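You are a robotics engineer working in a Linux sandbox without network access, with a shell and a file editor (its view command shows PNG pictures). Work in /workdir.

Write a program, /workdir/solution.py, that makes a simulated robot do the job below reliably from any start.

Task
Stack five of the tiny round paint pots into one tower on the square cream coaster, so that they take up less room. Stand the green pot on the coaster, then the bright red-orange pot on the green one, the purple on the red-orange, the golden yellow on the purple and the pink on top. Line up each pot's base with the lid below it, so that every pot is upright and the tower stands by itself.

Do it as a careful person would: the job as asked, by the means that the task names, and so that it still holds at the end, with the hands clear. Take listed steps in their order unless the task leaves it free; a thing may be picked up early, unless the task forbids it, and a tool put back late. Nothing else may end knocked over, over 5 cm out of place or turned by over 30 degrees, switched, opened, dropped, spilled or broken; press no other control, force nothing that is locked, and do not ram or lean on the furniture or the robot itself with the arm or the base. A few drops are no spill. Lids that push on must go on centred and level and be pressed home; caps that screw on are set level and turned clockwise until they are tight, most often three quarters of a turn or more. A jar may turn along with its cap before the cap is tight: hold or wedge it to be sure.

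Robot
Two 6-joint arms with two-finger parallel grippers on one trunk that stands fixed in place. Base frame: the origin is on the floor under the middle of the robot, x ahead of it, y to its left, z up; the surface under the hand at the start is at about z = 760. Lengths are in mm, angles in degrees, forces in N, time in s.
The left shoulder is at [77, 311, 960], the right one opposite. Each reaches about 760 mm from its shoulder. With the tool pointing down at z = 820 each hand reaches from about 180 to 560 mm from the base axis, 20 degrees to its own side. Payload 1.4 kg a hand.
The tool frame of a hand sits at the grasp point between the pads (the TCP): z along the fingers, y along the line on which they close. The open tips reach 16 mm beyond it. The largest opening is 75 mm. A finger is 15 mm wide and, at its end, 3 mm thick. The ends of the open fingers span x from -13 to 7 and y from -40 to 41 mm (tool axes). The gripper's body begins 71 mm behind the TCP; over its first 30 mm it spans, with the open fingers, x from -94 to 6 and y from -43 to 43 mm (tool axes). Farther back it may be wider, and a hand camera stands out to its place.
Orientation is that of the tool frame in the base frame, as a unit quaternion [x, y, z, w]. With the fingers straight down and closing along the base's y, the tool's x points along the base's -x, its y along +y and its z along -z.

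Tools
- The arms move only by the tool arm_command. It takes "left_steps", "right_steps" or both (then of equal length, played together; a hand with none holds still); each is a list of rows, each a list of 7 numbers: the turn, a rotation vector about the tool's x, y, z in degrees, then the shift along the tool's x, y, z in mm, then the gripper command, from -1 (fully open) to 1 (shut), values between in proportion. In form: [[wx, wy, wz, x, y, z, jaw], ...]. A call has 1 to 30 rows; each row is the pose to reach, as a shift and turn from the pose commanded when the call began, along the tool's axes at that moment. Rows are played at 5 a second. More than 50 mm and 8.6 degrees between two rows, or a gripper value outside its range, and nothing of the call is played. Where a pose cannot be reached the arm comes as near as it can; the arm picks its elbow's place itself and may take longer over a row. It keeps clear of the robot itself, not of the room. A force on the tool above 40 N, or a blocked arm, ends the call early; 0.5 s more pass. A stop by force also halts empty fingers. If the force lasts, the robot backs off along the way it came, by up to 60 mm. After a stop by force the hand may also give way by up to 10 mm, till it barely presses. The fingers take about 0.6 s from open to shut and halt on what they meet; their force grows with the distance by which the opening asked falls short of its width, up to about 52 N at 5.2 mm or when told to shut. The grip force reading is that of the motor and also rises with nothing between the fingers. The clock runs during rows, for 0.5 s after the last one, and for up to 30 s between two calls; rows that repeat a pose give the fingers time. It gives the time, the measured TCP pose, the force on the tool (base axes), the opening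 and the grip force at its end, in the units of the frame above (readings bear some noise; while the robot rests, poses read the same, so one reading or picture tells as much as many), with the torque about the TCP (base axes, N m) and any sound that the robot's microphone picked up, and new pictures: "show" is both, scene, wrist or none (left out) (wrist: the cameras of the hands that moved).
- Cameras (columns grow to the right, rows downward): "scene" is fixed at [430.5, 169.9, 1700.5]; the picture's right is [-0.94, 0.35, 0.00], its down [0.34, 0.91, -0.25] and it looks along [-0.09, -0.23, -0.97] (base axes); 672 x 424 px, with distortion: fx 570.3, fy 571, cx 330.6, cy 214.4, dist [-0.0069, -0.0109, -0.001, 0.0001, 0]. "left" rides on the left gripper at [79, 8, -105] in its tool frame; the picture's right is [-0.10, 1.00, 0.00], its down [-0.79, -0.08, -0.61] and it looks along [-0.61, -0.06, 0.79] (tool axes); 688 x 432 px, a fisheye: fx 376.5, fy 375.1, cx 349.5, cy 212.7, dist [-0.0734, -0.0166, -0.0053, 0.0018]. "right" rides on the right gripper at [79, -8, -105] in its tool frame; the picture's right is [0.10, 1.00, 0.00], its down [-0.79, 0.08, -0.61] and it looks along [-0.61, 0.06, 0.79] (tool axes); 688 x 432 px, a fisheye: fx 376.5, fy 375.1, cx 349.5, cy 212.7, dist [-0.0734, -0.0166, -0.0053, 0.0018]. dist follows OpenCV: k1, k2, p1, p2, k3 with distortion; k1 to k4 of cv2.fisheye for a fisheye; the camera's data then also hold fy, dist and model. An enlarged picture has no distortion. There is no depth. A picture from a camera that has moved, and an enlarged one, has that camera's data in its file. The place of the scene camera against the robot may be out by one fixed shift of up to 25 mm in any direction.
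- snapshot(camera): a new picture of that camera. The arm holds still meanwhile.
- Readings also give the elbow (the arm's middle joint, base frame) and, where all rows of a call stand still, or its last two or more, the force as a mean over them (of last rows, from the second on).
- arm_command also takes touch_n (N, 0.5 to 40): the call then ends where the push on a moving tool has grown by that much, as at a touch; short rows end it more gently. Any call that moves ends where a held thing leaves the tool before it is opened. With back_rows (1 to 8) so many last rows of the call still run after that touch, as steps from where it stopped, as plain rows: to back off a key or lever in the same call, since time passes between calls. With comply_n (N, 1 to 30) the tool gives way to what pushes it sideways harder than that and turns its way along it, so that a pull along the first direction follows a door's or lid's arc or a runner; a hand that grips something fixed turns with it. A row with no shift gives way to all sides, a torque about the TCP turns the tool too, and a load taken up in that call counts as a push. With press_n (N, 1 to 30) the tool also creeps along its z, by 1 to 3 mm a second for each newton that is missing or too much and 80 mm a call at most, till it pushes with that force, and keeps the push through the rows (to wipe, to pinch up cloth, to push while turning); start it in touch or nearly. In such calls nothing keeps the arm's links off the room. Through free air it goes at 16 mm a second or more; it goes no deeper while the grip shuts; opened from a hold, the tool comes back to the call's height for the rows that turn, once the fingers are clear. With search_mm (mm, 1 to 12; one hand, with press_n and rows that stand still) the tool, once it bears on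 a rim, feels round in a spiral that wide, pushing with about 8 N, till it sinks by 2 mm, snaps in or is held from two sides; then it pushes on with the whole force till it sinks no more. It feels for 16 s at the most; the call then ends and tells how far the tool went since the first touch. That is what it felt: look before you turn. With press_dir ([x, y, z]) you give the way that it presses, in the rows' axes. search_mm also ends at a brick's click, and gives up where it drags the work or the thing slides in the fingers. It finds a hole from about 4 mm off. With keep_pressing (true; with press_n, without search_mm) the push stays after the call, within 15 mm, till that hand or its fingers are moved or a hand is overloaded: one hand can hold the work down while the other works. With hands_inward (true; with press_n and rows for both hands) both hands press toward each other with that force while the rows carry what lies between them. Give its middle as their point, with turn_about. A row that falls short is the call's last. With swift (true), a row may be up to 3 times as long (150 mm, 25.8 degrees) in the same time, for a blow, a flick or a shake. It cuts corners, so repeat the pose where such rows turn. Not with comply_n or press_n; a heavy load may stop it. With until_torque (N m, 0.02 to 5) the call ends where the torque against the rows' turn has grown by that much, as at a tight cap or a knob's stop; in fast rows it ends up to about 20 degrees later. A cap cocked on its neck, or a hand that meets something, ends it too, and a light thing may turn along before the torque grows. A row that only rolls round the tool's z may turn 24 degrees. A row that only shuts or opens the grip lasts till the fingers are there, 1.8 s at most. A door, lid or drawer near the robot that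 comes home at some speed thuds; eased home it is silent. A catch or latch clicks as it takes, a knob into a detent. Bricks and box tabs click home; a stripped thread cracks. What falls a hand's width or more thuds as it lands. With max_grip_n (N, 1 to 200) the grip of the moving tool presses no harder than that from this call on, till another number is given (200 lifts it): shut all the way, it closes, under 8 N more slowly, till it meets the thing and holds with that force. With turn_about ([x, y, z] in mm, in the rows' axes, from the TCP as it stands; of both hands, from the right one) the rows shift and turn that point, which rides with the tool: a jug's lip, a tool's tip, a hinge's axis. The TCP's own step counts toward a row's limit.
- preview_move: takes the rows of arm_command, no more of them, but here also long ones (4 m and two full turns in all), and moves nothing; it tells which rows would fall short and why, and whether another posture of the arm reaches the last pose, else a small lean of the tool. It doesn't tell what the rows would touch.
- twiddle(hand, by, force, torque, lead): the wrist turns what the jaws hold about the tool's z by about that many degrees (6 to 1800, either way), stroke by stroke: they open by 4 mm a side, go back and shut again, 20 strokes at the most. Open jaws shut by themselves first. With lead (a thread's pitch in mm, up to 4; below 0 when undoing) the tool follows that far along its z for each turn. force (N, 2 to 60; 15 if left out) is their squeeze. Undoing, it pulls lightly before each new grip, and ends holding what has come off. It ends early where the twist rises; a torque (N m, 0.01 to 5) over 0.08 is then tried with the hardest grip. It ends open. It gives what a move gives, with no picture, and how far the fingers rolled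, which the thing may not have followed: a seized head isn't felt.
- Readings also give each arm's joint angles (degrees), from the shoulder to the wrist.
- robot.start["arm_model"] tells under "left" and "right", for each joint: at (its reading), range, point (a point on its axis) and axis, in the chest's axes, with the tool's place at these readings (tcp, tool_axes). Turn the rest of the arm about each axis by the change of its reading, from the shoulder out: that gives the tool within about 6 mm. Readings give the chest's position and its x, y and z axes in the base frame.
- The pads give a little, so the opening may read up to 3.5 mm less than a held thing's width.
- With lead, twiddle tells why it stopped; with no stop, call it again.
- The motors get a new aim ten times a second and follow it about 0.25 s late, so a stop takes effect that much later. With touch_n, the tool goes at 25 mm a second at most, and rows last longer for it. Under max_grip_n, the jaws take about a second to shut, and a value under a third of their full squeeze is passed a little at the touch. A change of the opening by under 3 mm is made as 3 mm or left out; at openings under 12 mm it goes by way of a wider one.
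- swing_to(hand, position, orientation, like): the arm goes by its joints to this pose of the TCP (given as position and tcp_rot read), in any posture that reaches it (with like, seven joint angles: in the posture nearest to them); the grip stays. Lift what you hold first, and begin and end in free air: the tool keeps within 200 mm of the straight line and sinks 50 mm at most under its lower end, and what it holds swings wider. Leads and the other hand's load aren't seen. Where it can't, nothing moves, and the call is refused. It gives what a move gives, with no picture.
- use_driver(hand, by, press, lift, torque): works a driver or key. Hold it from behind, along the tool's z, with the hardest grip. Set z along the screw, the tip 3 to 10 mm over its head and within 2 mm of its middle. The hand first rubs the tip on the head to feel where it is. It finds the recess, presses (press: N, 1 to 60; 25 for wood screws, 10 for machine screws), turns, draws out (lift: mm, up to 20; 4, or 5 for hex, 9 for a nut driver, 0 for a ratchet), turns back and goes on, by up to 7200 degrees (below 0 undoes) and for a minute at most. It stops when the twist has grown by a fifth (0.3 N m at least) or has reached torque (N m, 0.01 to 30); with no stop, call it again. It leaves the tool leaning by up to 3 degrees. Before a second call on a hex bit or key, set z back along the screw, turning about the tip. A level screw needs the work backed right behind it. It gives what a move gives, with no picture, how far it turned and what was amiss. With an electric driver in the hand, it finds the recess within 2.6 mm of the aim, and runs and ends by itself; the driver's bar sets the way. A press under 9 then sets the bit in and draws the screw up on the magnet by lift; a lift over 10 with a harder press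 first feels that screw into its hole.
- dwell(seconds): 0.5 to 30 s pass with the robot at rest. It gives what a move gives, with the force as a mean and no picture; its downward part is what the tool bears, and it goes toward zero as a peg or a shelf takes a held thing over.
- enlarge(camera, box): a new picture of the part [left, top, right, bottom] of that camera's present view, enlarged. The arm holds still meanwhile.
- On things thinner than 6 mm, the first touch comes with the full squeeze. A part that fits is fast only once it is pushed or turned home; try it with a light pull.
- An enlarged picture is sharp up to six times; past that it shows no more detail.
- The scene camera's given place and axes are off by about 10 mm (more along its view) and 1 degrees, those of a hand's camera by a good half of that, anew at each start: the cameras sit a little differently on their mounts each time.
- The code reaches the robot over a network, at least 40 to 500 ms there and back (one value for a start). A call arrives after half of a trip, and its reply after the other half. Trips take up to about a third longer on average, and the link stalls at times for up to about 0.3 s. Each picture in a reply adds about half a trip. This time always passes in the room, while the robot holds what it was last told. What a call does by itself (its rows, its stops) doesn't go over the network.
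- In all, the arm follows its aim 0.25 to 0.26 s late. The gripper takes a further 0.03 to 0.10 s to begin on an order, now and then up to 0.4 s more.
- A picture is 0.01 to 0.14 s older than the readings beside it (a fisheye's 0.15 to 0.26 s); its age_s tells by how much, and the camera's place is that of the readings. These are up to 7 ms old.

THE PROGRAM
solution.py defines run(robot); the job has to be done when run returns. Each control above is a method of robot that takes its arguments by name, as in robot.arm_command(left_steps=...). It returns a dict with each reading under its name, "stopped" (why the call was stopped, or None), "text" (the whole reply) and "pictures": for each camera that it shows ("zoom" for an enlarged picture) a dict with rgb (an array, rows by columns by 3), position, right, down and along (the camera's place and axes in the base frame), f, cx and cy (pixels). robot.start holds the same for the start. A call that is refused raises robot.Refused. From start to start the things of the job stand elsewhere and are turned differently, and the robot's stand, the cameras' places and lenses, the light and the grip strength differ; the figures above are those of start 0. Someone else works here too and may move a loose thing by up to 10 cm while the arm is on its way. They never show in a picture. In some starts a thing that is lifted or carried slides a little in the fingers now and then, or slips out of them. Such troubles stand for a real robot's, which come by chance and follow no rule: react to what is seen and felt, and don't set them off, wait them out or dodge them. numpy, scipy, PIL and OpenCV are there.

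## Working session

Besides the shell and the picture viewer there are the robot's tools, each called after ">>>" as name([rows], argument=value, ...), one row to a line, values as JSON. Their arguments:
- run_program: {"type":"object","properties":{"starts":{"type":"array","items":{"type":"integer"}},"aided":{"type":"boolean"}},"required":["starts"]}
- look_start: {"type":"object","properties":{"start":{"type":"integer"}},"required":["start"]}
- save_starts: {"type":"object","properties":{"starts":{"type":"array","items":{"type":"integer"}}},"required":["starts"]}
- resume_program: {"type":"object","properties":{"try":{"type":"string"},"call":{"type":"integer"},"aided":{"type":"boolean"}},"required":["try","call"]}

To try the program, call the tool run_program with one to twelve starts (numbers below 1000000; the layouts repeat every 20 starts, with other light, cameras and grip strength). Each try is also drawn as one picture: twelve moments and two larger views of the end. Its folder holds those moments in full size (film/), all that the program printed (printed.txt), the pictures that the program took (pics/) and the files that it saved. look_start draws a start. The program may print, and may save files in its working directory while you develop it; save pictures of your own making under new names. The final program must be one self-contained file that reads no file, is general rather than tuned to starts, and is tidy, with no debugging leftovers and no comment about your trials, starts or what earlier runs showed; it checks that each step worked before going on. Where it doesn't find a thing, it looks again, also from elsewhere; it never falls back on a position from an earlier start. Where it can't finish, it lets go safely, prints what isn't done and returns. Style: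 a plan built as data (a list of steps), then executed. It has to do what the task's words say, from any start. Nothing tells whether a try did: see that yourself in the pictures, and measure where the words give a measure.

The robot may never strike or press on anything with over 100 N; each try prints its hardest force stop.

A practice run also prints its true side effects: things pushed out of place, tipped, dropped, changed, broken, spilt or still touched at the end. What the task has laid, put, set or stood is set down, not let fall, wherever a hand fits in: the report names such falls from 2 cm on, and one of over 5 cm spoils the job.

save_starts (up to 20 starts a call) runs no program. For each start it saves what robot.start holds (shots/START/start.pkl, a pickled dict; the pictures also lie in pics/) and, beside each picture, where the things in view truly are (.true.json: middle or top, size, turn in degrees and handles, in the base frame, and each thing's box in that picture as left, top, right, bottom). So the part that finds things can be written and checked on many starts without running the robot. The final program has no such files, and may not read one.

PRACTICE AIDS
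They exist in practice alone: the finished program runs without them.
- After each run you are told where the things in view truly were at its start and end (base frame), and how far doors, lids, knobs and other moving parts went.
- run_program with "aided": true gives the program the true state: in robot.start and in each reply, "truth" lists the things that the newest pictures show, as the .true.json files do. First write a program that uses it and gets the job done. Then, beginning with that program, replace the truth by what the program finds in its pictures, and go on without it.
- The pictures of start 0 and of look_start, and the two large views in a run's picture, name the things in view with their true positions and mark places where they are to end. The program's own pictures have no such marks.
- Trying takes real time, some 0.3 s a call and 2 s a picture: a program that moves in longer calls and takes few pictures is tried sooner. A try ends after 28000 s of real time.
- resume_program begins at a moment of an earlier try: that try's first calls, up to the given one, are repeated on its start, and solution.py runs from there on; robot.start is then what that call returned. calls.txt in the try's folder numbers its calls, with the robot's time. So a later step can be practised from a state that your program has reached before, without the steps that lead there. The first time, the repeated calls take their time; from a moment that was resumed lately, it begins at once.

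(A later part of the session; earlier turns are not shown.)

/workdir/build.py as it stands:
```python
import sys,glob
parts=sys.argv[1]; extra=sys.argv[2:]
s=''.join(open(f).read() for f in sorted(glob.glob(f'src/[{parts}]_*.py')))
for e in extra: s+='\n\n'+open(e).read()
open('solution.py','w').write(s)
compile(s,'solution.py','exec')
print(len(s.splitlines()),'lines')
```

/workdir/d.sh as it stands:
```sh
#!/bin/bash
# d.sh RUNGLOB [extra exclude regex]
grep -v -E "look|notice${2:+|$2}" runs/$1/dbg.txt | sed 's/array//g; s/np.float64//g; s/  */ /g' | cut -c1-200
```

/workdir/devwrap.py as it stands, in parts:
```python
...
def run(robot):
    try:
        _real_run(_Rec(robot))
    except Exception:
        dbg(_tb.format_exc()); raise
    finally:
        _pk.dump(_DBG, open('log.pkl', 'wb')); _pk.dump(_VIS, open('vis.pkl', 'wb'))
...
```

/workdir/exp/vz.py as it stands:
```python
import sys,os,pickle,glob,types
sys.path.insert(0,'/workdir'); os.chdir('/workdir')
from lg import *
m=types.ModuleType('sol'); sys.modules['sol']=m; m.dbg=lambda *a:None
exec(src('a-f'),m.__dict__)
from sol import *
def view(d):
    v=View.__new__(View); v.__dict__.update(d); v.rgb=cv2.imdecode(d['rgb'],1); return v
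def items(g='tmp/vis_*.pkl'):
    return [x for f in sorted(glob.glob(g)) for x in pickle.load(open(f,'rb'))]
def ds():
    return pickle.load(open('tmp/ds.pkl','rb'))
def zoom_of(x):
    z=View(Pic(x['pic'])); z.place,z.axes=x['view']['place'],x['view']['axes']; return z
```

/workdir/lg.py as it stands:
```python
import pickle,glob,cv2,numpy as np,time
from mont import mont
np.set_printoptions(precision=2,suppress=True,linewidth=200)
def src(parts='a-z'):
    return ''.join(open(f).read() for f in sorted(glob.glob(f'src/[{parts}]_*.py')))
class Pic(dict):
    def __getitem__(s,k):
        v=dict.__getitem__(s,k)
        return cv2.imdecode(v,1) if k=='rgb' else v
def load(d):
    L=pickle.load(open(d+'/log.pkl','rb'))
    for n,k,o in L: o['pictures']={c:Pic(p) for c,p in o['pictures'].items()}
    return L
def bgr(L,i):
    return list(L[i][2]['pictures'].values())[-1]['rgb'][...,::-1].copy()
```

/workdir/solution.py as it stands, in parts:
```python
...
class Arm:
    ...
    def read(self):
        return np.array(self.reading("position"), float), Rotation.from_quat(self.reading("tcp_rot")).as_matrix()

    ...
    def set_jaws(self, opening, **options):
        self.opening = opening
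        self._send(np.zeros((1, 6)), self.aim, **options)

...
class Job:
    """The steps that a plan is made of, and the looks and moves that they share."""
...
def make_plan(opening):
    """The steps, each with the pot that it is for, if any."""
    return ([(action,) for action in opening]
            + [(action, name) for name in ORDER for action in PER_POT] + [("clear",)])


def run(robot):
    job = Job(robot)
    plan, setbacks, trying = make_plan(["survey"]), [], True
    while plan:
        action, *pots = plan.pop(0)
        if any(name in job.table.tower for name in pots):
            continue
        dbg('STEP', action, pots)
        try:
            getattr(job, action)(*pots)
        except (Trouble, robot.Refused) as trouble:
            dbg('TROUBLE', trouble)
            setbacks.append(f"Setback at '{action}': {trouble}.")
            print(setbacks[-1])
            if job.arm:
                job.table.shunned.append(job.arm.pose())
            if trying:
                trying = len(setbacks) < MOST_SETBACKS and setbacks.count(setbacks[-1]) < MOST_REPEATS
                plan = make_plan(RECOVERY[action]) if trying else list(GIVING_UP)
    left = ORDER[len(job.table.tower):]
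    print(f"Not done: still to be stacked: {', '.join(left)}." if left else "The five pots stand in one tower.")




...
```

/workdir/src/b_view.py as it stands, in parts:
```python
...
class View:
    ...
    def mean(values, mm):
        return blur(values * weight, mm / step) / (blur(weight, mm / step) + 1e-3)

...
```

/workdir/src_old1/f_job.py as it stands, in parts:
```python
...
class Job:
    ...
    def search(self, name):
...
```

View /workdir/runs/020_start51/film.png

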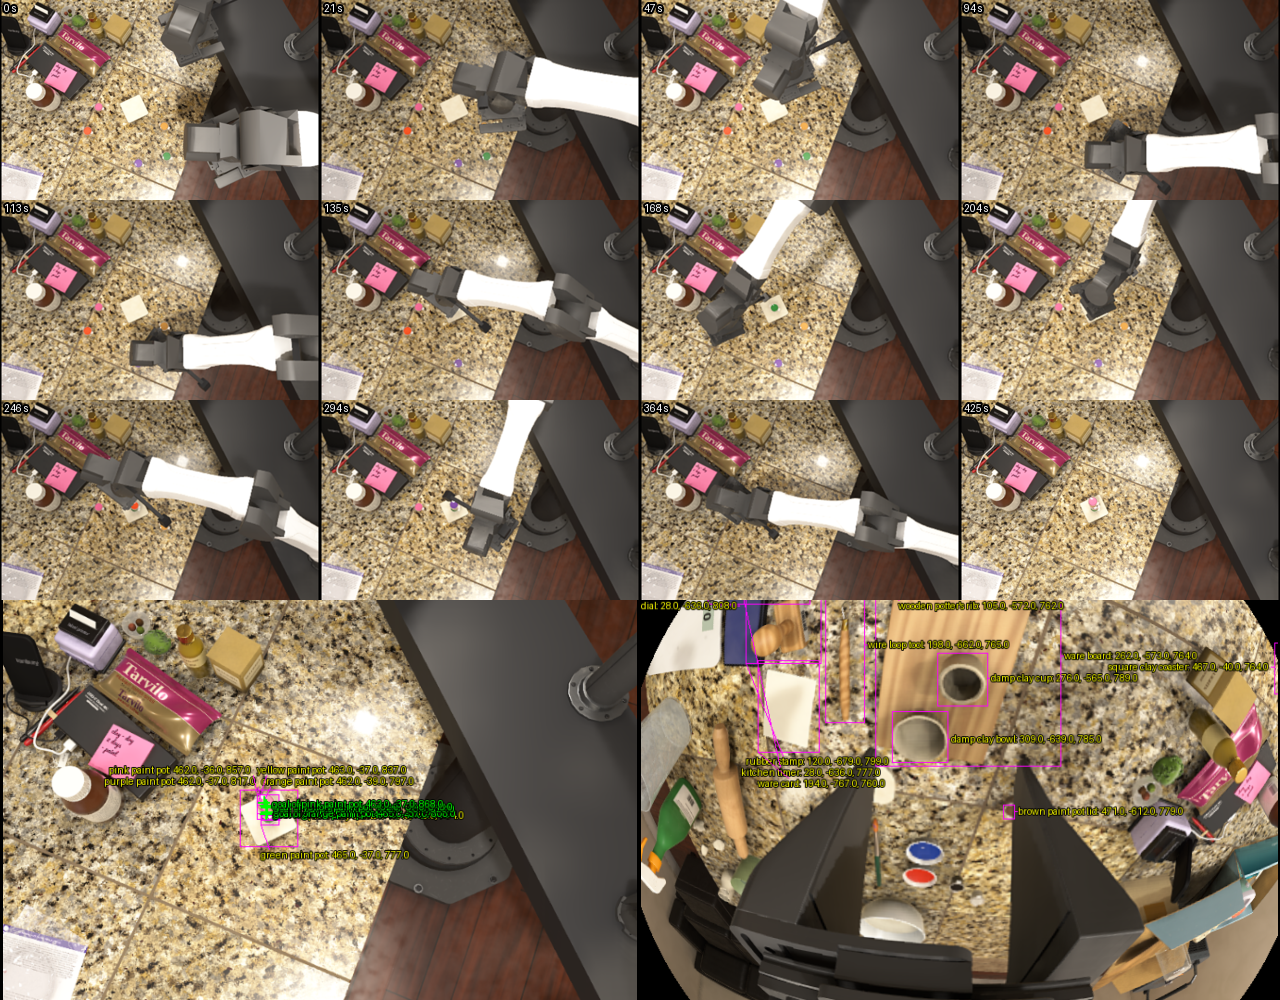

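```bash
cd /workdir/exp && python3 a1.py '020_*' > ../tmp/a20.txt; python3 - <<'E'
import re,numpy as np
R=[]
for l in open('/workdir/tmp/a20.txt'):
    m=re.search(r'(\w[\w-]+) +([lr]) tilt +(\d+).*last \[(.*?)\] q ([\d.]+).*miss \[(.*?)\] chk \[(.*?)\]',l)
    if m: R.append([m[1]=='green',m[2]=='l',float(m[3]),*map(float,m[6].split()),*map(float,m[7].split())])
R=np.array(R,float)
np.set_printoptions(precision=2,suppress=True,linewidth=200)
for nm,s in (('all',R[:,2]>=0),('green',R[:,0]>0),('tilt<10',R[:,2]<10),('10-25',(R[:,2]>=10)&(R[:,2]<25)),('>25',R[:,2]>=25)):
    r=R[s]; print(nm,len(r),'miss',r[:,3:6].mean(0),r[:,3:6].std(0),'chk',r[:,6:9].mean(0),r[:,6:9].std(0),'diff',(r[:,6:8]-r[:,3:5]).mean(0),(r[:,6:8]-r[:,3:5]).std(0))
d=R[:,6]-R[:,3]
for r,x in sorted(zip(R.tolist(),d),key=lambda t:t[1])[:10]: print(np.array(r),round(x,1))
print(np.sort(np.hypot(R[R[:,0]==0,6],R[R[:,0]==0,7])))
E
cd ..; ./d.sh 020_start51 | sed -n '/STEP grip \[.red/,/STEP find \[.purple/p'
```

```text
all 50 miss [-0.15  0.03  0.99] [0.5  0.6  0.87] chk [-0.43  0.07 -0.06] [0.73 0.66 0.24] diff [-0.28  0.04] [0.49 0.29]
green 10 miss [-0.33  0.1   1.54] [0.41 0.56 0.67] chk [-0.43  0.22 -0.35] [0.8  0.81 0.21] diff [-0.1   0.12] [0.54 0.38]
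tilt<10 17 miss [-0.08  0.13  1.23] [0.46 0.64 0.71] chk [-0.21  0.17 -0.08] [0.65 0.7  0.35] diff [-0.13  0.04] [0.31 0.42]
10-25 20 miss [-0.17  0.02  0.76] [0.48 0.54 1.  ] chk [-0.3   0.1  -0.02] [0.67 0.59 0.15] diff [-0.13  0.08] [0.48 0.13]
>25 13 miss [-0.23 -0.08  1.02] [0.57 0.63 0.75] chk [-0.93 -0.08 -0.1 ] [0.69 0.69 0.15] diff [-0.7  -0.01] [0.46 0.23]
[ 0.   0.  39.  -1.  -0.6  0.6 -2.7 -0.8 -0.1] -1.7
[ 0.   0.  32.   0.4  0.3  2.1 -0.8 -0.2 -0.2] -1.2
[ 0.   0.  28.   0.7  0.6  0.5 -0.5  0.6 -0.1] -1.2
[ 1.   1.  15.  -1.1 -0.1  0.9 -2.3 -0.3 -0.1] -1.2
[ 1.   0.   0.  -0.5 -0.1  2.3 -1.5 -0.3 -0.6] -1.0
[ 0.   0.  31.  -0.4 -0.4 -0.3 -1.4 -0.4  0.2] -1.0
[ 0.   1.  24.  -0.2 -0.2  1.4 -1.1 -0.1  0. ] -0.9
[ 0.   0.  31.  -0.9 -0.3  0.8 -1.7 -0.6 -0. ] -0.8
[ 0.   0.  32.   0.   0.8  2.1 -0.7  0.9 -0.1] -0.7
[ 0.   1.  24.   0.6  0.   1.4 -0.1  0.  -0.2] -0.7
[0.1  0.1  0.2  0.2  0.4  0.4  0.5  0.5  0.5  0.58 0.63 0.64 0.64 0.7  0.73 0.76 0.78 0.78 0.78 0.8  0.82 0.86 0.91 1.   1.08 1.08 1.08 1.1  1.14 1.21 1.21 1.24 1.24 1.3  1.34 1.43 1.46 1.49 1.8
 2.82]
[95] STEP grip ['red-orange']
[100] measure None (([621.44, -27.66, 779.57]), ([ 0.09, -0.09, -0.2 ]), 0.69, 'red-orange')
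[104] measure None (([620.69, -27.72, 779.76]), ([-0.75, -0.06, 0.19]), 0.63, 'red-orange')
[104] descend [-0.82 -0.59 -1.03]
[108] held (([-3.81, 1.98, 5.55]), ([-0.64, -0.01, -0.77]), 0.5, 0.6) 27.7
[108] STEP carry ['red-orange']
[108] setting 4.7 0.0
[112] held (([-3.7 , 2.11, 4.85]), ([-0.62, -0.01, -0.79]), 0.9, 0.61) 27.7
[113] measure None (([463.54, -32.42, 787.66]), ([-0.52, -0.05, 0.08]), 0.73, 'green')
[113] STEP stack ['red-orange']
[117] held (([-3.73, 2.02, 5.38]), ([-0.64, -0.01, -0.77]), 2.2, 0.62) 27.7
[117] lower 14.0 [-2.85 -0.06 8.64] [0.1, -0.2, -1.5]
[121] held (([-3.54, 2.01, 5.17]), ([-0.64, -0.01, -0.77]), 0.2, 0.62) 27.7
[121] lower 14.0 [-0.13 1.33 15.32] [1.6, 2.0, 1.0]
[125] held (([-3.96, 2.02, 5.7 ]), ([-0.64, -0.01, -0.77]), 0.1, 0.6) 27.7
[125] below (0.54, ([-0.31, -0.06, 0. ]))
[125] lower 5.0 [-0.51 -0.27 3.63] [-0.3, -0.7, -0.6]
[129] held (([-3.72, 1.99, 5.37]), ([-0.64, -0.01, -0.77]), 0.5, 0.61) 27.7
[129] below (0.53, ([-0.02, -0.02, 0. ]))
[129] lower 1.5 [-0.86 -0.73 0.61] [-1.1, -0.4, -0.5]
[131] STEP check ['red-orange']
[134] measure None (([460.68, -33.75, 807.54]), ([-2.52, -1.25, -0.12]), 0.78, 'red-orange')
[134] CHECK red-orange [-2.52 -1.25 -0.12]
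[134] STEP find ['purple']
```

```bash
cd /workdir && ls runs/015_start24 runs/016_start22 runs/017_start22; head -3 runs/016_start22/calls.txt; sed -n 185,215p runs/015_start24/calls.txt | cut -c1-150; ./d.sh 015_start24 | grep -n -E "TROUBLE|STEP|grip" | sed -n 1,40p; grep -h -A1 "TROUBLE" runs/0*/dbg.txt | grep TROUBLE | sed 's/^\[[0-9]*\] //' | sort | uniq -c | sort -rn
```

```text
runs/015_start24:
calls.txt
dbg.txt
film
film.png
log.pkl
pics
printed.txt
solution.py
vis.pkl

runs/016_start22:
calls.txt
dbg.txt
film
film.png
log.pkl
pics
printed.txt
solution.py
vis.pkl

runs/017_start22:
calls.txt
dbg.txt
film
film.png
log.pkl
pics
printed.txt
solution.py
vis.pkl
1 3.5 s arm_command
185 301.8 s enlarge
186 303.6 s arm_command
187 305.5 s arm_command
188 305.7 s snapshot
189 306.7 s enlarge
190 312.6 s arm_command
191 314.1 s arm_command
192 314.3 s snapshot
193 315.4 s enlarge
194 318.9 s arm_command
195 319.1 s snapshot
196 320.3 s enlarge
197 326.6 s arm_command
198 328.3 s arm_command
199 334.9 s arm_command
1:[0] STEP survey []
6:[34] STEP find ['green']
8:[37] STEP approach ['green']
9:[37] grip green [((1.7), 'left', (0.0), (-50.0), 79), ((8.0), 'right', (32.0), (110.0), 59)]
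11:[42] grip green [((0.6), 'left', (0.0), (-30.0), 75), ((6.9), 'right', (32.0), (110.0), 65)]
13:[46] STEP grip ['green']
20:[59] STEP carry ['green']
24:[63] STEP stack ['green']
49:[98] STEP check ['green']
52:[100] TROUBLE the green pot is not seen to stand true
53:[100] STEP let_go []
54:[102] STEP inspect []
74:[123] STEP find ['green']
76:[126] STEP approach ['green']
77:[126] grip green [((3.4), 'left', (12.0), (30.0), 72), ((4.3), 'right', (12.0), (40.0), 82)]
79:[130] TROUBLE the green pot is not where it was
80:[130] STEP find ['green']
82:[133] STEP approach ['green']
83:[133] grip green [((4.2), 'left', (16.0), (-110.0), 68), ((6.1), 'right', (24.0), (60.0), 78)]
87:[139] grip green [((3.2), 'left', (12.0), (-50.0), 82), ((3.2), 'right', (0.0), (-50.0), 82)]
89:[146] grip green [((5.5), 'left', (20.0), (-110.0), 71), ((5.1), 'right', (24.0), (60.0), 81)]
91:[151] STEP grip ['green']
104:[173] STEP carry ['green']
108:[176] STEP stack ['green']
116:[187] STEP check ['green']
119:[189] STEP find ['red-orange']
120:[189] STEP approach ['red-orange']
121:[189] grip red-orange [((19.2), 'left', (40.0), (-40.0), 88), ((17.5), 'right', (36.0), (0.0), 48)]
123:[193] TROUBLE the red-orange pot is not where it was
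124:[193] STEP find ['red-orange']
126:[196] STEP approach ['red-orange']
127:[196] grip red-orange [((inf), 'left', (0.0), (-130.0), 4), ((inf), 'right', (0.0), (-130.0), 4)]
128:[196] TROUBLE no hand can take the red-orange pot
129:[196] STEP find ['red-orange']
130:[196] STEP approach ['red-orange']
131:[196] grip red-orange [((inf), 'left', (0.0), (-130.0), 4), ((inf), 'right', (0.0), (-130.0), 4)]
132:[196] TROUBLE no hand can take the red-orange pot
133:[196] STEP find ['red-orange']
134:[196] STEP approach ['red-orange']
135:[196] grip red-orange [((inf), 'left', (0.0), (-130.0), 4), ((inf), 'right', (0.0), (-130.0), 4)]
     17 TROUBLE no hand can take the red-orange pot
     11 TROUBLE the purple pot is not where it was
      6 TROUBLE the red-orange pot is not where it was
      3 TROUBLE the red-orange pot is not seen to stand true
      3 TROUBLE the green pot is not where it was
      2 TROUBLE the purple pot is not well between the fingers
      2 TROUBLE the purple pot is not seen to stand true
      2 TROUBLE the purple pot could not be lined up
      2 TROUBLE the pink pot is not seen to stand true
      2 TROUBLE the green pot is not to be seen
      1 TROUBLE the right arm stopped short (stopped in row 7 (right hand): the force on the tool passed its limit at 40 N (the readings are from after the stop); the commanded pose is now the measured one)
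      1 TROUBLE the right arm stopped short (stopped in row 5 (right hand): the force on the tool passed its limit at 42 N (the readings are from after the stop); the commanded pose is now the measured one)
      1 TROUBLE the right arm cannot reach that far
      1 TROUBLE the red-orange pot is not well between the fingers
      1 TROUBLE the pink pot is not where it was
      1 TROUBLE the left arm stopped short (stopped in row 5 (left hand): the force on the tool passed its limit at 40 N (the readings are from after the stop); the commanded pose is now the measured one)
      1 TROUBLE the left arm stopped short (stopped in row 30 (left hand): the arm was blocked; the commanded pose is now the measured one)
      1 TROUBLE the green pot is not well between the fingers
      1 TROUBLE the green pot is not seen to stand true
      1 TROUBLE the green pot is gone
```

```bash
cd /workdir && tail -60 runs/016_start22/solution.py | head -30; cat exp/vz.py; python3 - <<'E'
import pickle
L=pickle.load(open('/workdir/runs/015_start24/log.pkl','rb'))
for i in (0,194,195,196): print(i,L[i][0],list(L[i][2].keys()))
print(L[194][2]['text'])
E
```

```text
def dbg(*a):
    with open('dbg.txt', 'a') as f:
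        with np.printoptions(precision=2, suppress=True, linewidth=220):
            _bi.print(f'[{len(_DBG) - 1}]', *a, file=f)
class _Rec:
    def __init__(s, r):
        s._r = r; s.Refused = r.Refused; s.start = r.start; s._keep('start', {}, r.start)
    def _keep(s, n, k, o):
        o = dict(o)
        o['pictures'] = {c: {**p, 'rgb': cv2.imencode('.png', np.asarray(p['rgb']), [cv2.IMWRITE_PNG_COMPRESSION, 1])[1]} for c, p in o.get('pictures', {}).items()}
        _DBG.append((n, k, o))
    def __getattr__(s, n):
        f = getattr(s._r, n)
        def g(**k):
            o = f(**k); s._keep(n, k, o); return o
        return g
def run(robot):
    try:
        _real_run(_Rec(robot))
    except Exception:
        dbg(_tb.format_exc()); raise
    finally:
        _pk.dump(_DBG, open('log.pkl', 'wb')); _pk.dump(_VIS, open('vis.pkl', 'wb'))
_VIS = []
def _pack(v):
    return dict(place=v.place.copy(), axes=v.axes.copy())
def _lid(l):
    return l and dict(centre=l.centre.copy(), normal=l.normal.copy(), hinge=l.hinge, quality=l.quality)
def _hook():
    me, wh = Job.measure, Job.watch_held
import sys,os,pickle,glob,types
sys.path.insert(0,'/workdir'); os.chdir('/workdir')
from lg import *
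m=types.ModuleType('sol'); sys.modules['sol']=m; m.dbg=lambda *a:None
exec(src('a-f'),m.__dict__)
from sol import *
def view(d):
    v=View.__new__(View); v.__dict__.update(d); v.rgb=cv2.imdecode(d['rgb'],1); return v
def items(g='tmp/vis_*.pkl'):
    return [x for f in sorted(glob.glob(g)) for x in pickle.load(open(f,'rb'))]
def ds():
    return pickle.load(open('tmp/ds.pkl','rb'))
def zoom_of(x):
    z=View(Pic(x['pic'])); z.place,z.axes=x['view']['place'],x['view']['axes']; return z
0 start ['stopped', 'text', 'time_s', 'left_position', 'left_tcp_rot', 'left_wrist_force', 'left_moment', 'left_grip_width', 'left_grasp_force', 'left_joint angles', 'left_elbow', 'right_position', 'right_tcp_rot', 'right_wrist_force', 'right_moment', 'right_grip_width', 'right_grasp_force', 'right_joint angles', 'right_elbow', 'chest position', 'chest axes', 'truth', 'pictures', 'arm_model']
194 arm_command ['stopped', 'text', 'time_s', 'left_position', 'left_tcp_rot', 'left_wrist_force', 'left_mean force', 'left_moment', 'left_grip_width', 'left_grasp_force', 'left_joint angles', 'left_elbow', 'right_position', 'right_tcp_rot', 'right_wrist_force', 'right_mean force', 'right_moment', 'right_grip_width', 'right_grasp_force', 'right_joint angles', 'right_elbow', "right joints allow a turn about the tool's z of", 'chest position', 'chest axes', 'truth', 'pictures']
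195 snapshot ['stopped', 'text', 'taken', 'truth', 'pictures']
196 enlarge ['stopped', 'text', '6.02 times; it has an f, cx and cy of its own', 'truth', 'pictures']
time_s: 318.9
left_position: [229.9, 524.5, 1014.0]
left_tcp_rot: [-0.342, 0.939, 0.024, 0.029]
left_wrist_force: [2.0, 0.6, 0.7]
left_mean force: [1.15, 1.76, 0.46]
left_moment: [0.04, 0.01, -0.03]
left_grip_width: 45.0
left_grasp_force: 0.1
left_joint angles: [-50.9, 8.0, 0.0, 87.6, 80.0, 90.6, -10.8]
left_elbow: [95.9, 344.2, 1221.0]
right_position: [526.3, -72.9, 928.4]
right_tcp_rot: [-0.195, 0.963, 0.049, 0.182]
right_wrist_force: [6.8, 3.4, 0.7]
right_mean force: [9.18, 4.91, 2.14]
right_moment: [0.0, 0.0, -0.07]
right_grip_width: 46.0
right_grasp_force: 0.1
right_joint angles: [25.6, 49.5, 0.0, 45.9, 62.8, 89.6, 2.8]
right_elbow: [259.0, -205.0, 1131.1]
right joints allow a turn about the tool's z of: [120.0, -120.0]
chest position: [0.1, -0.0, 960.0]
chest axes: [[1.0, 0.0, 0.0], [0.0, 1.0, 0.0], [0.0, 0.0, 1.0]]
```

```bash
cd /workdir && cat > mkresume.py <<'E'
# mkresume.py TRY CALL [opening steps]: dev build that starts from a resumed moment
import sys,pickle,subprocess,numpy as np,cv2
from scipy.spatial.transform import Rotation as Ro
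t,n=sys.argv[1],int(sys.argv[2]); opening=sys.argv[3:] or ['survey','inspect']
L=pickle.load(open(f'runs/{t}/log.pkl','rb'))
st=dict(L[0][2]); st['pictures']={c:{**p,'rgb':cv2.imdecode(p['rgb'],1)} for c,p in st['pictures'].items()}
rd=lambda o,s:(np.array(o[s+'_position'],float),Ro.from_quat(o[s+'_tcp_rot']).as_matrix())
aim={s:rd(st,s) for s in('left','right')}; jaw={s:75. for s in aim}
for name,k,o in L[1:n+1]:
    if name=='arm_command':
        for s in aim:
            if s+'_steps' in k:
                r=np.array(k[s+'_steps'][-1]); p,A=aim[s]; jaw[s]=(1-r[6])*37.5
                aim[s]=rd(o,s) if o['stopped'] else (p+A@r[3:6],A@Ro.from_rotvec(np.radians(r[:3])).as_matrix())
pickle.dump((st,aim,jaw),open('/workdir/tmp/resume.pkl','wb'))
subprocess.run(['python3','build.py','a-f','devwrap.py'])
s=open('solution.py').read()
s=s.replace('make_plan(["survey"]), []',f'make_plan({opening}), []')
s=s.replace("    job = Job(robot)\n","""    st, aim, jaw = _pk.load(open('/workdir/tmp/resume.pkl', 'rb'))
    robot.start = st
    job = Job(robot)
    now = robot.dwell(seconds=0.5)
    for a in job.arms:
        a.reply, a.aim, a.opening = now, aim[a.side], jaw[a.side]
    for a in job.arms:
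        a.set_jaws(75.0)
""")
open('solution.py','w').write(s)
E
python3 mkresume.py 015_start24 196
```

```text
1374 lines
```

>>> resume_program(try="015_start24", call=196, aided=true)

```text
start 24: the program ran to its end; ended at 726 s after 271 calls; force stops 0; side effects: paint orange tipped; paint orange lid is still touched; picture: runs/021_start24/film.png
truly, at the start (base frame, mm): green paint pot middle [431.0, 134.0, 769.0], turned 135.0 degrees; square clay coaster middle [479.0, 4.0, 764.0], turned -106.0 degrees; orange paint pot middle [622.0, -28.0, 769.0], turned 135.0 degrees; purple paint pot middle [516.0, 120.0, 769.0], turned 135.0 degrees; yellow paint pot middle [403.0, 49.0, 769.0], turned 135.0 degrees; pink paint pot middle [566.0, -85.0, 769.0], turned 135.0 degrees; green paint pot lid middle [432.0, 134.0, 779.0], turned to -0.0 degrees (shut 0.0, open 150.0); tea light carton lid middle [418.0, -293.0, 829.0], turned to -0.0 degrees (shut 0.0, open 170.0); yellow paint pot lid middle [403.0, 49.0, 779.0], turned to -0.0 degrees (shut 0.0, open 150.0); tea light carton middle [417.0, -292.0, 794.0], turned 125.0 degrees; lid middle [477.0, -325.0, 868.0], turned 135.0 degrees; purple paint pot lid middle [517.0, 120.0, 779.0], turned to -0.0 degrees (shut 0.0, open 150.0); oil bottle middle [477.0, -325.0, 816.0], turned 135.0 degrees; pink paint pot lid middle [566.0, -85.0, 779.0], turned to -0.0 degrees (shut 0.0, open 150.0); toffee bag middle [560.0, -285.0, 785.0], turned 120.0 degrees; sticky note pad middle [643.0, -220.0, 784.0], turned 130.0 degrees
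truly, at the end (base frame, mm): green paint pot middle [478.0, 4.0, 777.0], turned 132.0 degrees; square clay coaster middle [479.0, 4.0, 764.0], turned -106.0 degrees; orange paint pot middle [227.0, 511.0, 984.0], turned -179.0 degrees; purple paint pot middle [516.0, 120.0, 769.0], turned 135.0 degrees; yellow paint pot middle [403.0, 49.0, 769.0], turned 135.0 degrees; pink paint pot middle [566.0, -85.0, 769.0], turned 135.0 degrees; orange paint pot lid middle [234.0, 516.0, 990.0], turned to 0.0 degrees (shut 0.0, open 150.0); damp clay cup middle [276.0, -565.0, 789.0], turned 135.0 degrees; ware board middle [262.0, -573.0, 764.0], turned 135.0 degrees; damp clay bowl middle [309.0, -639.0, 785.0], turned 135.0 degrees; wooden potter's rib middle [105.0, -572.0, 762.0], turned 155.0 degrees; wire loop tool middle [198.0, -662.0, 765.0], turned 139.0 degrees; rubber stamp middle [120.0, -679.0, 799.0], turned 149.0 degrees; dial middle [28.0, -636.0, 808.0], turned to 0.0 degrees (shut 0.0, open 355.0); kitchen timer middle [28.0, -636.0, 777.0], turned -165.0 degrees; ware card middle [194.0, -767.0, 760.0], turned 126.0 degrees
truly, parts that move: green paint pot lid turns from 0 (shut) to 150 (open) degrees: -0 at the start, -0 to -0 on the way, -0 at the end; tea light carton lid turns from 0 (shut) to 170 (open) degrees: -0 at the start, -0 to -0 on the way, -0 at the end; yellow paint pot lid turns from 0 (shut) to 150 (open) degrees: -0 at the start, -0 to -0 on the way, -0 at the end; purple paint pot lid turns from 0 (shut) to 150 (open) degrees: -0 at the start, -0 to -0 on the way, -0 at the end; pink paint pot lid turns from 0 (shut) to 150 (open) degrees: -0 at the start, -0 to -0 on the way, -0 at the end; orange paint pot lid turns from 0 (shut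) to 150 (open) degrees: -0 at the start, -0 to 0.1 on the way, 0 at the end; brown paint pot lid turns from 0 (shut) to 150 (open) degrees: -0 at the start, -0 to -0 on the way, -0 at the end; dial turns from 0 (shut) to 355 (open) degrees: 0 at the start, 0 to 0 on the way, 0 at the end
Setback at 'stack': the green pot could not be lined up.
Setback at 'fetch': the left arm cannot reach that far.
Setback at 'let_go': the left arm cannot reach that far.
Setback at 'let_go': the left arm cannot reach that far.
Setback at 'let_go': the left arm cannot reach that far.
Setback at 'let_go': the left arm cannot reach that far.
Setback at 'let_go': the left arm cannot reach that far.
Setback at 'let_go': the left arm cannot reach that far.
Setback at 'let_go': the left arm cannot reach that far.
Not done: still to be stacked: red-orange, purple, yellow, pink.
```

```bash
cd /workdir && ./d.sh 021_start24 | head -150
```

```text
[3] STEP survey []
[27] mount left [ 76.49 7.83 -87.65] 3
[44] mount right [ 78.18 -7.87 -97.41] 7
[44] coasters [(0.29, ([484., 10., 768.])), (0.32, ([483., 10., 768.])), (0.28, ([483., 10., 768.])), (0.31, ([483., 10., 768.])), (0.26, ([483., 10., 768.])), (0.3, ([484., 10., 768.])), (0.29, ([781
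[44] pots {'green': (([487.06, -1.99]), 0.78), 'yellow': (([409.06, 52.51]), 0.75), 'pink': (([566.48, -74.64]), 0.67)} [483. 10. 768.]
[44] STEP inspect []
[47] coaster (0.23849298890431858, ([484., 10., 768.])) [483. 10. 768.]
[48] measure pink None
[49] measure yellow None
[50] measure purple None
[51] measure red-orange None
[52] measure green None
[55] coaster (0.2165686698399392, ([483., 10., 768.])) [484. 10. 768.]
[56] measure pink None
[57] measure yellow None
[58] measure purple None
[59] measure red-orange None
[60] measure green (([483.79, 7.24, 778.19]), ([ 0.79, -2.76, -9.51]), 0.48, 'green')
[63] coaster (0.25970787889658814, ([484., 10., 768.])) [483. 10. 768.]
[64] measure pink None
[65] measure yellow None
[66] measure purple None
[67] measure red-orange None
[68] measure green (([489.3 , 2.18, 777.84]), ([ 5.3 , -7.82, -9.86]), 0.51, 'green')
[68] tower []
[68] STEP find ['green']
[68] STEP fetch ['green']
[68] grip green False [((4.8), 'left', (16.0), (30.0), 72), ((3.2), 'right', (12.0), (60.0), 78)]
[68] STEP approach ['green']
[68] grip green False [((4.8), 'left', (16.0), (30.0), 72), ((3.2), 'right', (12.0), (60.0), 78)]
[73] measure green (([484.03, 4.93, 781.87]), ([-3.03, 6.93, 2.17]), 0.84, 'green')
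[73] STEP grip ['green']
[78] measure None (([484. , 4.87, 782.63]), ([-0.03, -0.06, 0.76]), 0.89, 'green')
[82] measure None (([484. , 4.8 , 783.19]), ([-0. , -0.06, 0.56]), 0.83, 'green')
[82] descend [-1.4 -0.68 0.42]
[86] held (([-3.05, 0.34, 6.41]), ([-0.21, 0. , -0.98]), 0.0, 0.74) 24.6
[86] STEP carry ['green']
[86] setting 1.0 0.0
[90] held (([-3.23, 0.34, 6.63]), ([-0.2 , 0. , -0.98]), 0.5, 0.81) 24.6
[90] coaster (0.2574428816046787, ([483., 9., 768.])) [484. 10. 768.]
[90] STEP stack ['green']
[94] held (([-3.13, 0.32, 6.49]), ([-0.21, 0. , -0.98]), 0.3, 0.72) 24.6
[94] lower 14.0 [-1.51 1.19 14.21] [2.5, 3.1, 0.6]
[98] held (([-3.19, 0.34, 6.55]), ([-0.21, 0. , -0.98]), 0.5, 0.75) 24.6
[98] below None
[98] setting 0.9 0.0
[102] held (([-3.33, 0.34, 6.68]), ([-0.2 , 0. , -0.98]), 0.7, 0.82) 24.6
[102] coaster (0.2568031522448295, ([483., 9., 768.])) [483. 9. 768.]
[106] held (([-3.38, 0.35, 6.75]), ([-0.21, 0. , -0.98]), 0.3, 0.76) 24.6
[106] lower 14.0 [-2.05 1.8 14.88] [0.1, 0.1, 0.5]
[110] held (([-3.25, 0.37, 6.48]), ([-0.2 , 0. , -0.98]), 0.2, 0.74) 24.6
[110] below None
[110] setting 0.9 0.0
[114] held (([-3.38, 0.35, 6.7 ]), ([-0.2 , 0. , -0.98]), 1.3, 0.82) 24.6
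[114] coaster (0.25893840127213635, ([483., 9., 768.])) [483. 9. 768.]
[118] held (([-3.21, 0.36, 6.38]), ([-0.21, 0. , -0.98]), 0.4, 0.74) 24.6
[118] lower 14.0 [-0.98 0.91 12.19] [4.1, 3.8, 0.2]
[122] held (([-3.35, 0.34, 6.63]), ([-0.21, 0. , -0.98]), 0.2, 0.73) 24.6
[122] below None
[122] setting 0.9 0.0
[126] held (([-3.42, 0.35, 6.68]), ([-0.2 , 0. , -0.98]), 1.4, 0.81) 24.6
[126] coaster (0.25224418884211863, ([483., 9., 768.])) [483. 9. 768.]
[130] held (([-3.29, 0.37, 6.43]), ([-0.21, 0. , -0.98]), 0.2, 0.74) 24.6
[130] lower 14.0 [-1.16 1.67 13.33] [3.5, 2.3, 0.4]
[134] held (([-3.35, 0.33, 6.59]), ([-0.21, 0. , -0.98]), 0.2, 0.74) 24.6
[134] below None
[134] TROUBLE the green pot could not be lined up
[134] STEP let_go []
[134] setting 0.3 0.0
[134] setting inf -180.0
[134] setting 0.3 0.0
[134] setting 0.3 0.0
[134] setting inf -180.0
[134] setting inf -180.0
[134] setting 0.4 -10.0
[134] setting 0.5 20.0
[134] setting 37.8 0.0
[134] setting 0.5 -20.0
[134] setting 0.8 50.0
[134] setting inf -180.0
[134] setting 0.3 0.0
[134] setting 0.6 -10.0
[134] setting 0.3 0.0
[134] setting 37.8 0.0
[134] setting 0.3 0.0
[134] setting 0.3 0.0
[134] setting 37.8 0.0
[134] setting 0.3 0.0
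[134] setting 0.3 0.0
[134] setting 37.8 0.0
[134] setting 0.3 0.0
[134] setting 0.3 0.0
[134] setting 11.3 20.0
[134] setting 0.3 0.0
[134] setting 0.3 0.0
[134] setting 0.3 0.0
[134] setting 7.3 -20.0
[134] setting 0.4 -10.0
[138] held (([-3.49, 0.35, 6.71]), ([-0.21, 0. , -0.98]), 0.1, 0.8) 24.6
[142] held (([-3.35, 0.37, 6.44]), ([-0.21, 0. , -0.98]), 0.3, 0.78) 24.6
[146] held (([-3.44, 0.34, 6.65]), ([-0.21, 0. , -0.98]), 0.3, 0.77) 24.6
[149] STEP inspect []
[152] coaster (0.3734748630597781, ([484., 10., 768.])) [483. 9. 768.]
[153] measure pink None
[154] measure yellow None
[155] measure purple None
[156] measure red-orange None
[157] measure green None
[160] coaster (0.3497687308167016, ([483., 10., 768.])) [484. 10. 768.]
[161] measure pink None
[162] measure yellow None
[163] measure purple None
[164] measure red-orange None
[165] measure green None
[168] coaster (0.4155391495612108, ([484., 10., 768.])) [483. 10. 768.]
[169] measure pink None
[170] measure yellow None
[171] measure purple None
[172] measure red-orange None
[173] measure green None
[173] tower []
[173] STEP find ['green']
[177] measure green (([468.46, -96.14, 769.32]), ([ 4.04, 2.55, -10.38]), 0.79, 'green')
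[177] STEP fetch ['green']
[177] grip green False [((7.2), 'left', (32.0), (-100.0), 64), ((0.6), 'right', (0.0), (40.0), 76)]
[177] STEP approach ['green']
[177] grip green False [((7.2), 'left', (32.0), (-100.0), 64), ((0.6), 'right', (0.0), (40.0), 76)]
[182] measure green (([466.85, -95.96, 773.12]), ([-1.61, 0.18, 3.79]), 0.89, 'green')
[182] scale 1.0404280973119802
[185] measure None (([466.78, -95.99, 779.87]), ([-2.27, -2.32, 0.17]), 0.9, 'green')
[185] STEP grip ['green']
[190] measure None (([466.77, -96.06, 779.59]), ([-0.01, -0.08, -0.27]), 0.93, 'green')
[194] measure None (([466.81, -96.09, 779.56]), ([ 0.04, -0.02, -0.03]), 0.92, 'green')
[194] descend [0.31 0.35 1.79]
[198] held (([-1.75, 0.36, 7.78]), ([-0., -0., -1.]), 0.2, 0.86) 24.4
[198] STEP carry ['green']
[198] setting 1.5 -100.0
[203] held (([-1.17, 0.39, 7.85]), ([-0., -0., -1.]), 0.9, 0.89) 24.6
[203] coaster (0.5451801633949291, ([485.89, 16.57, 768. ])) [486.89 16.57 768. ]
[203] STEP stack ['green']
[207] held (([-1.22, 0.35, 8.03]), ([-0., -0., -1.]), 0.3, 0.86) 24.6
[207] lower 14.0 [ 1.15 0.72 16.07] [-5.1, -4.2, 0.2]
[211] held (([-1.11, 0.36, 7.85]), ([-0.01, -0. , -1. ]), 0.7, 0.84) 24.6
[211] below (0.21060096046227011, ([485.89, 16.57, 768. ]))
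[211] lower 5.0 [-1.82 -0.33 1.71] [0.1, 0.3, -0.5]
[213] STEP check ['green']
[216] measure None (([484.25, 16.22, 787.91]), ([-1.64, -0.35, 0.21]), 0.76, 'green')
[216] CHECK green [-1.64 -0.35 0.21]
[216] STEP find ['red-orange']
[220] measure red-orange None
```

View /workdir/runs/021_start24/film.png

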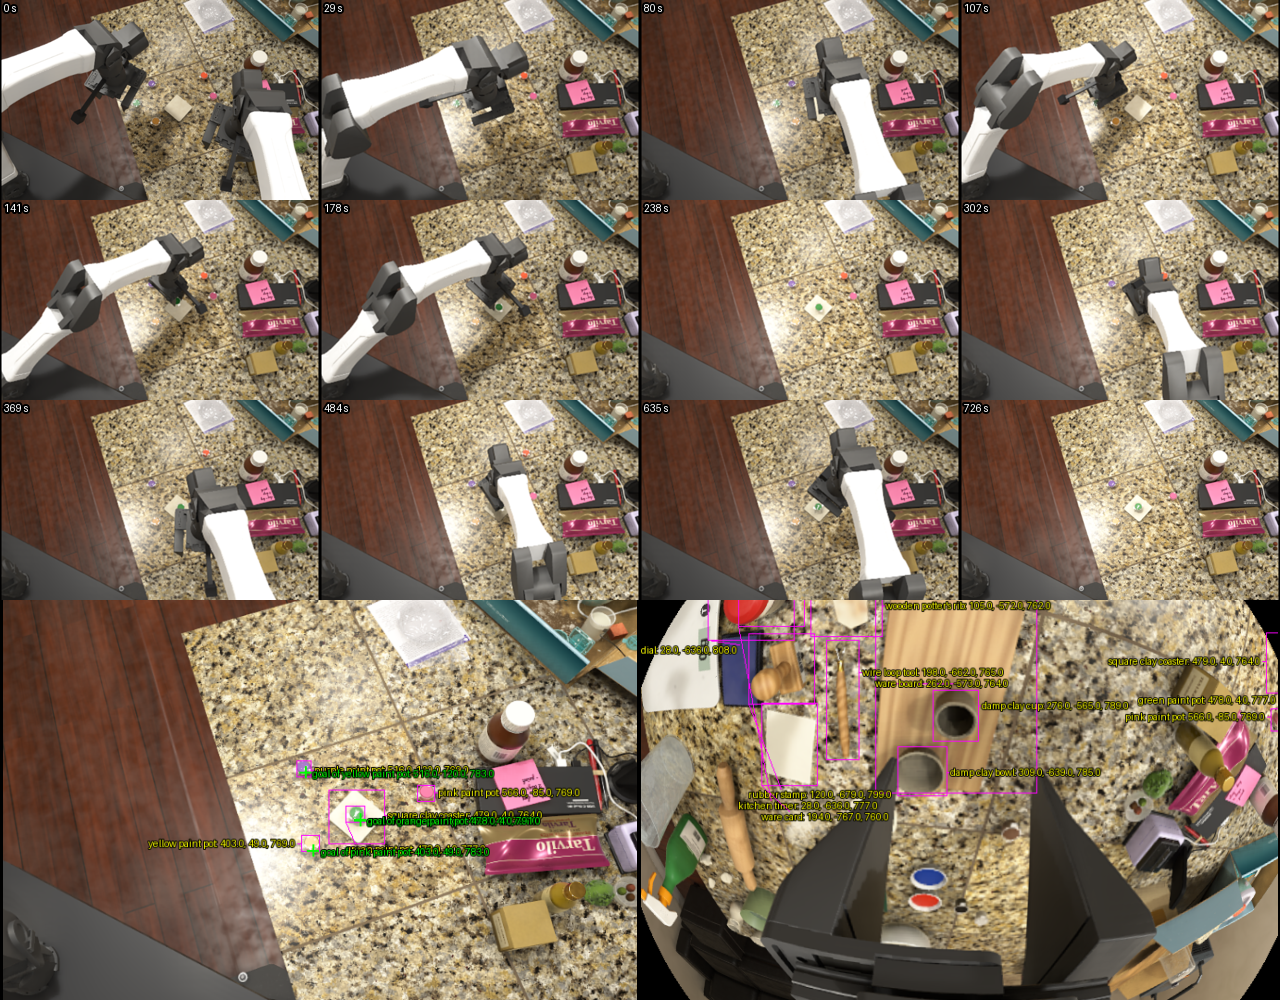

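```bash
cd /workdir && ./d.sh 021_start24 | sed -n '150,$p' | grep -v "setting inf" | head -70;  grep -h mount runs/015_start24/dbg.txt runs/020_*/dbg.txt; grep -h "scale" runs/020_*/dbg.txt runs/019_*/dbg.txt
```

```text
[220] measure red-orange None
[238] measure red-orange None
[242] measure red-orange (([716.2 , 15.22, 779.1 ]), ([ 0.73, 1.04, -0.6 ]), 0.43, 'red-orange')
[242] STEP fetch ['red-orange']
[242] grip red-orange False [((inf), 'left', (0.0), (-130.0), 2), ((inf), 'right', (0.0), (-130.0), 2)]
[242] grip red-orange True [((64.7), 'left', (54.0), (-20.0), 68), ((inf), 'right', (36.0), (-130.0), 2)]
[250] measure red-orange (([715.2 , 15.13, 779.83]), ([-1. , -0.09, 0.74]), 0.72, 'red-orange')
[253] far [25.3 -2.16 18.42] [-2.9, 1.0, -0.7]
[256] far [9.15 1.17 6.01] [1.5, 0.1, -1.7]
[259] far [12.64 0.66 3.78] [3.2, -0.7, 0.1]
[262] far [ 2.62 0.46 -0.43] [3.0, -0.7, 0.0]
[265] far [8.78 0.69 1.17] [-1.0, -0.3, 0.1]
[268] far [-2.92 -0.67 1.67] [-0.5, 0.2, 0.0]
[269] TROUBLE the left arm cannot reach that far
[269] STEP let_go []
[269] TROUBLE the left arm cannot reach that far
[269] STEP let_go []
[269] TROUBLE the left arm cannot reach that far
[269] STEP let_go []
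[269] TROUBLE the left arm cannot reach that far
[269] STEP let_go []
[269] TROUBLE the left arm cannot reach that far
[269] STEP let_go []
[269] TROUBLE the left arm cannot reach that far
[269] STEP let_go []
[269] TROUBLE the left arm cannot reach that far
[269] STEP let_go []
[269] TROUBLE the left arm cannot reach that far
[269] STEP clear []
[21] mount left [ 76.44   7.83 -87.57] 3
[34] mount right [ 78.23  -7.86 -97.49] 7
[23] mount left [ 77.19   3.97 -93.3 ] 3
[40] mount right [  77.46  -13.77 -101.38] 7
[23] mount left [  77.61    7.02 -107.39] 3
[40] mount right [ 73.08  -0.02 -96.23] 7
[23] mount left [  77.38   13.46 -105.52] 3
[40] mount right [  82.63   -6.53 -101.75] 7
[23] mount left [  82.45    8.69 -110.56] 3
[40] mount right [  75.7   -10.17 -100.93] 7
[21] mount left [  82.75    9.78 -107.84] 3
[38] mount right [  87.42   -8.79 -110.94] 7
[23] mount left [  85.73   12.31 -103.68] 3
[40] mount right [ 78.88 -14.06 -98.31] 7
[24] mount left [ 72.69   4.63 -95.68] 3
[41] mount right [ 73.17  -7.68 -92.94] 7
[22] mount left [ 75.56  11.46 -97.14] 3
[39] mount right [ 78.28  -5.7  -98.02] 7
[24] mount left [  81.93   10.93 -107.44] 3
[41] mount right [ 76.77  -5.01 -88.46] 7
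[22] mount left [ 75.79   3.41 -98.1 ] 3
[39] mount right [ 76.56 -15.22 -98.18] 7
[45] scale 1.0019696416080779
[46] scale 0.9791516228958587
[45] scale 1.003890541112451
[46] scale 1.0032749549459974
[43] scale 1.0147743589365477
[46] scale 1.010160574309234
[46] scale 1.020548286572099
[44] scale 1.0077189139155545
[47] scale 1.0130880767855548
[44] scale 1.0130627893052848
[37] scale 1.0094030330659145
[37] scale 1.0266568986281195
[36] scale 0.9946894618117121
[38] scale 1.0139444554316757
[42] scale 0.9914250109051642
[37] scale 1.0130863715718517
[38] scale 1.0270750878082837
[37] scale 1.0241936982548054
[38] scale 0.9980910070843229
[38] scale 1.0081819799204084
```

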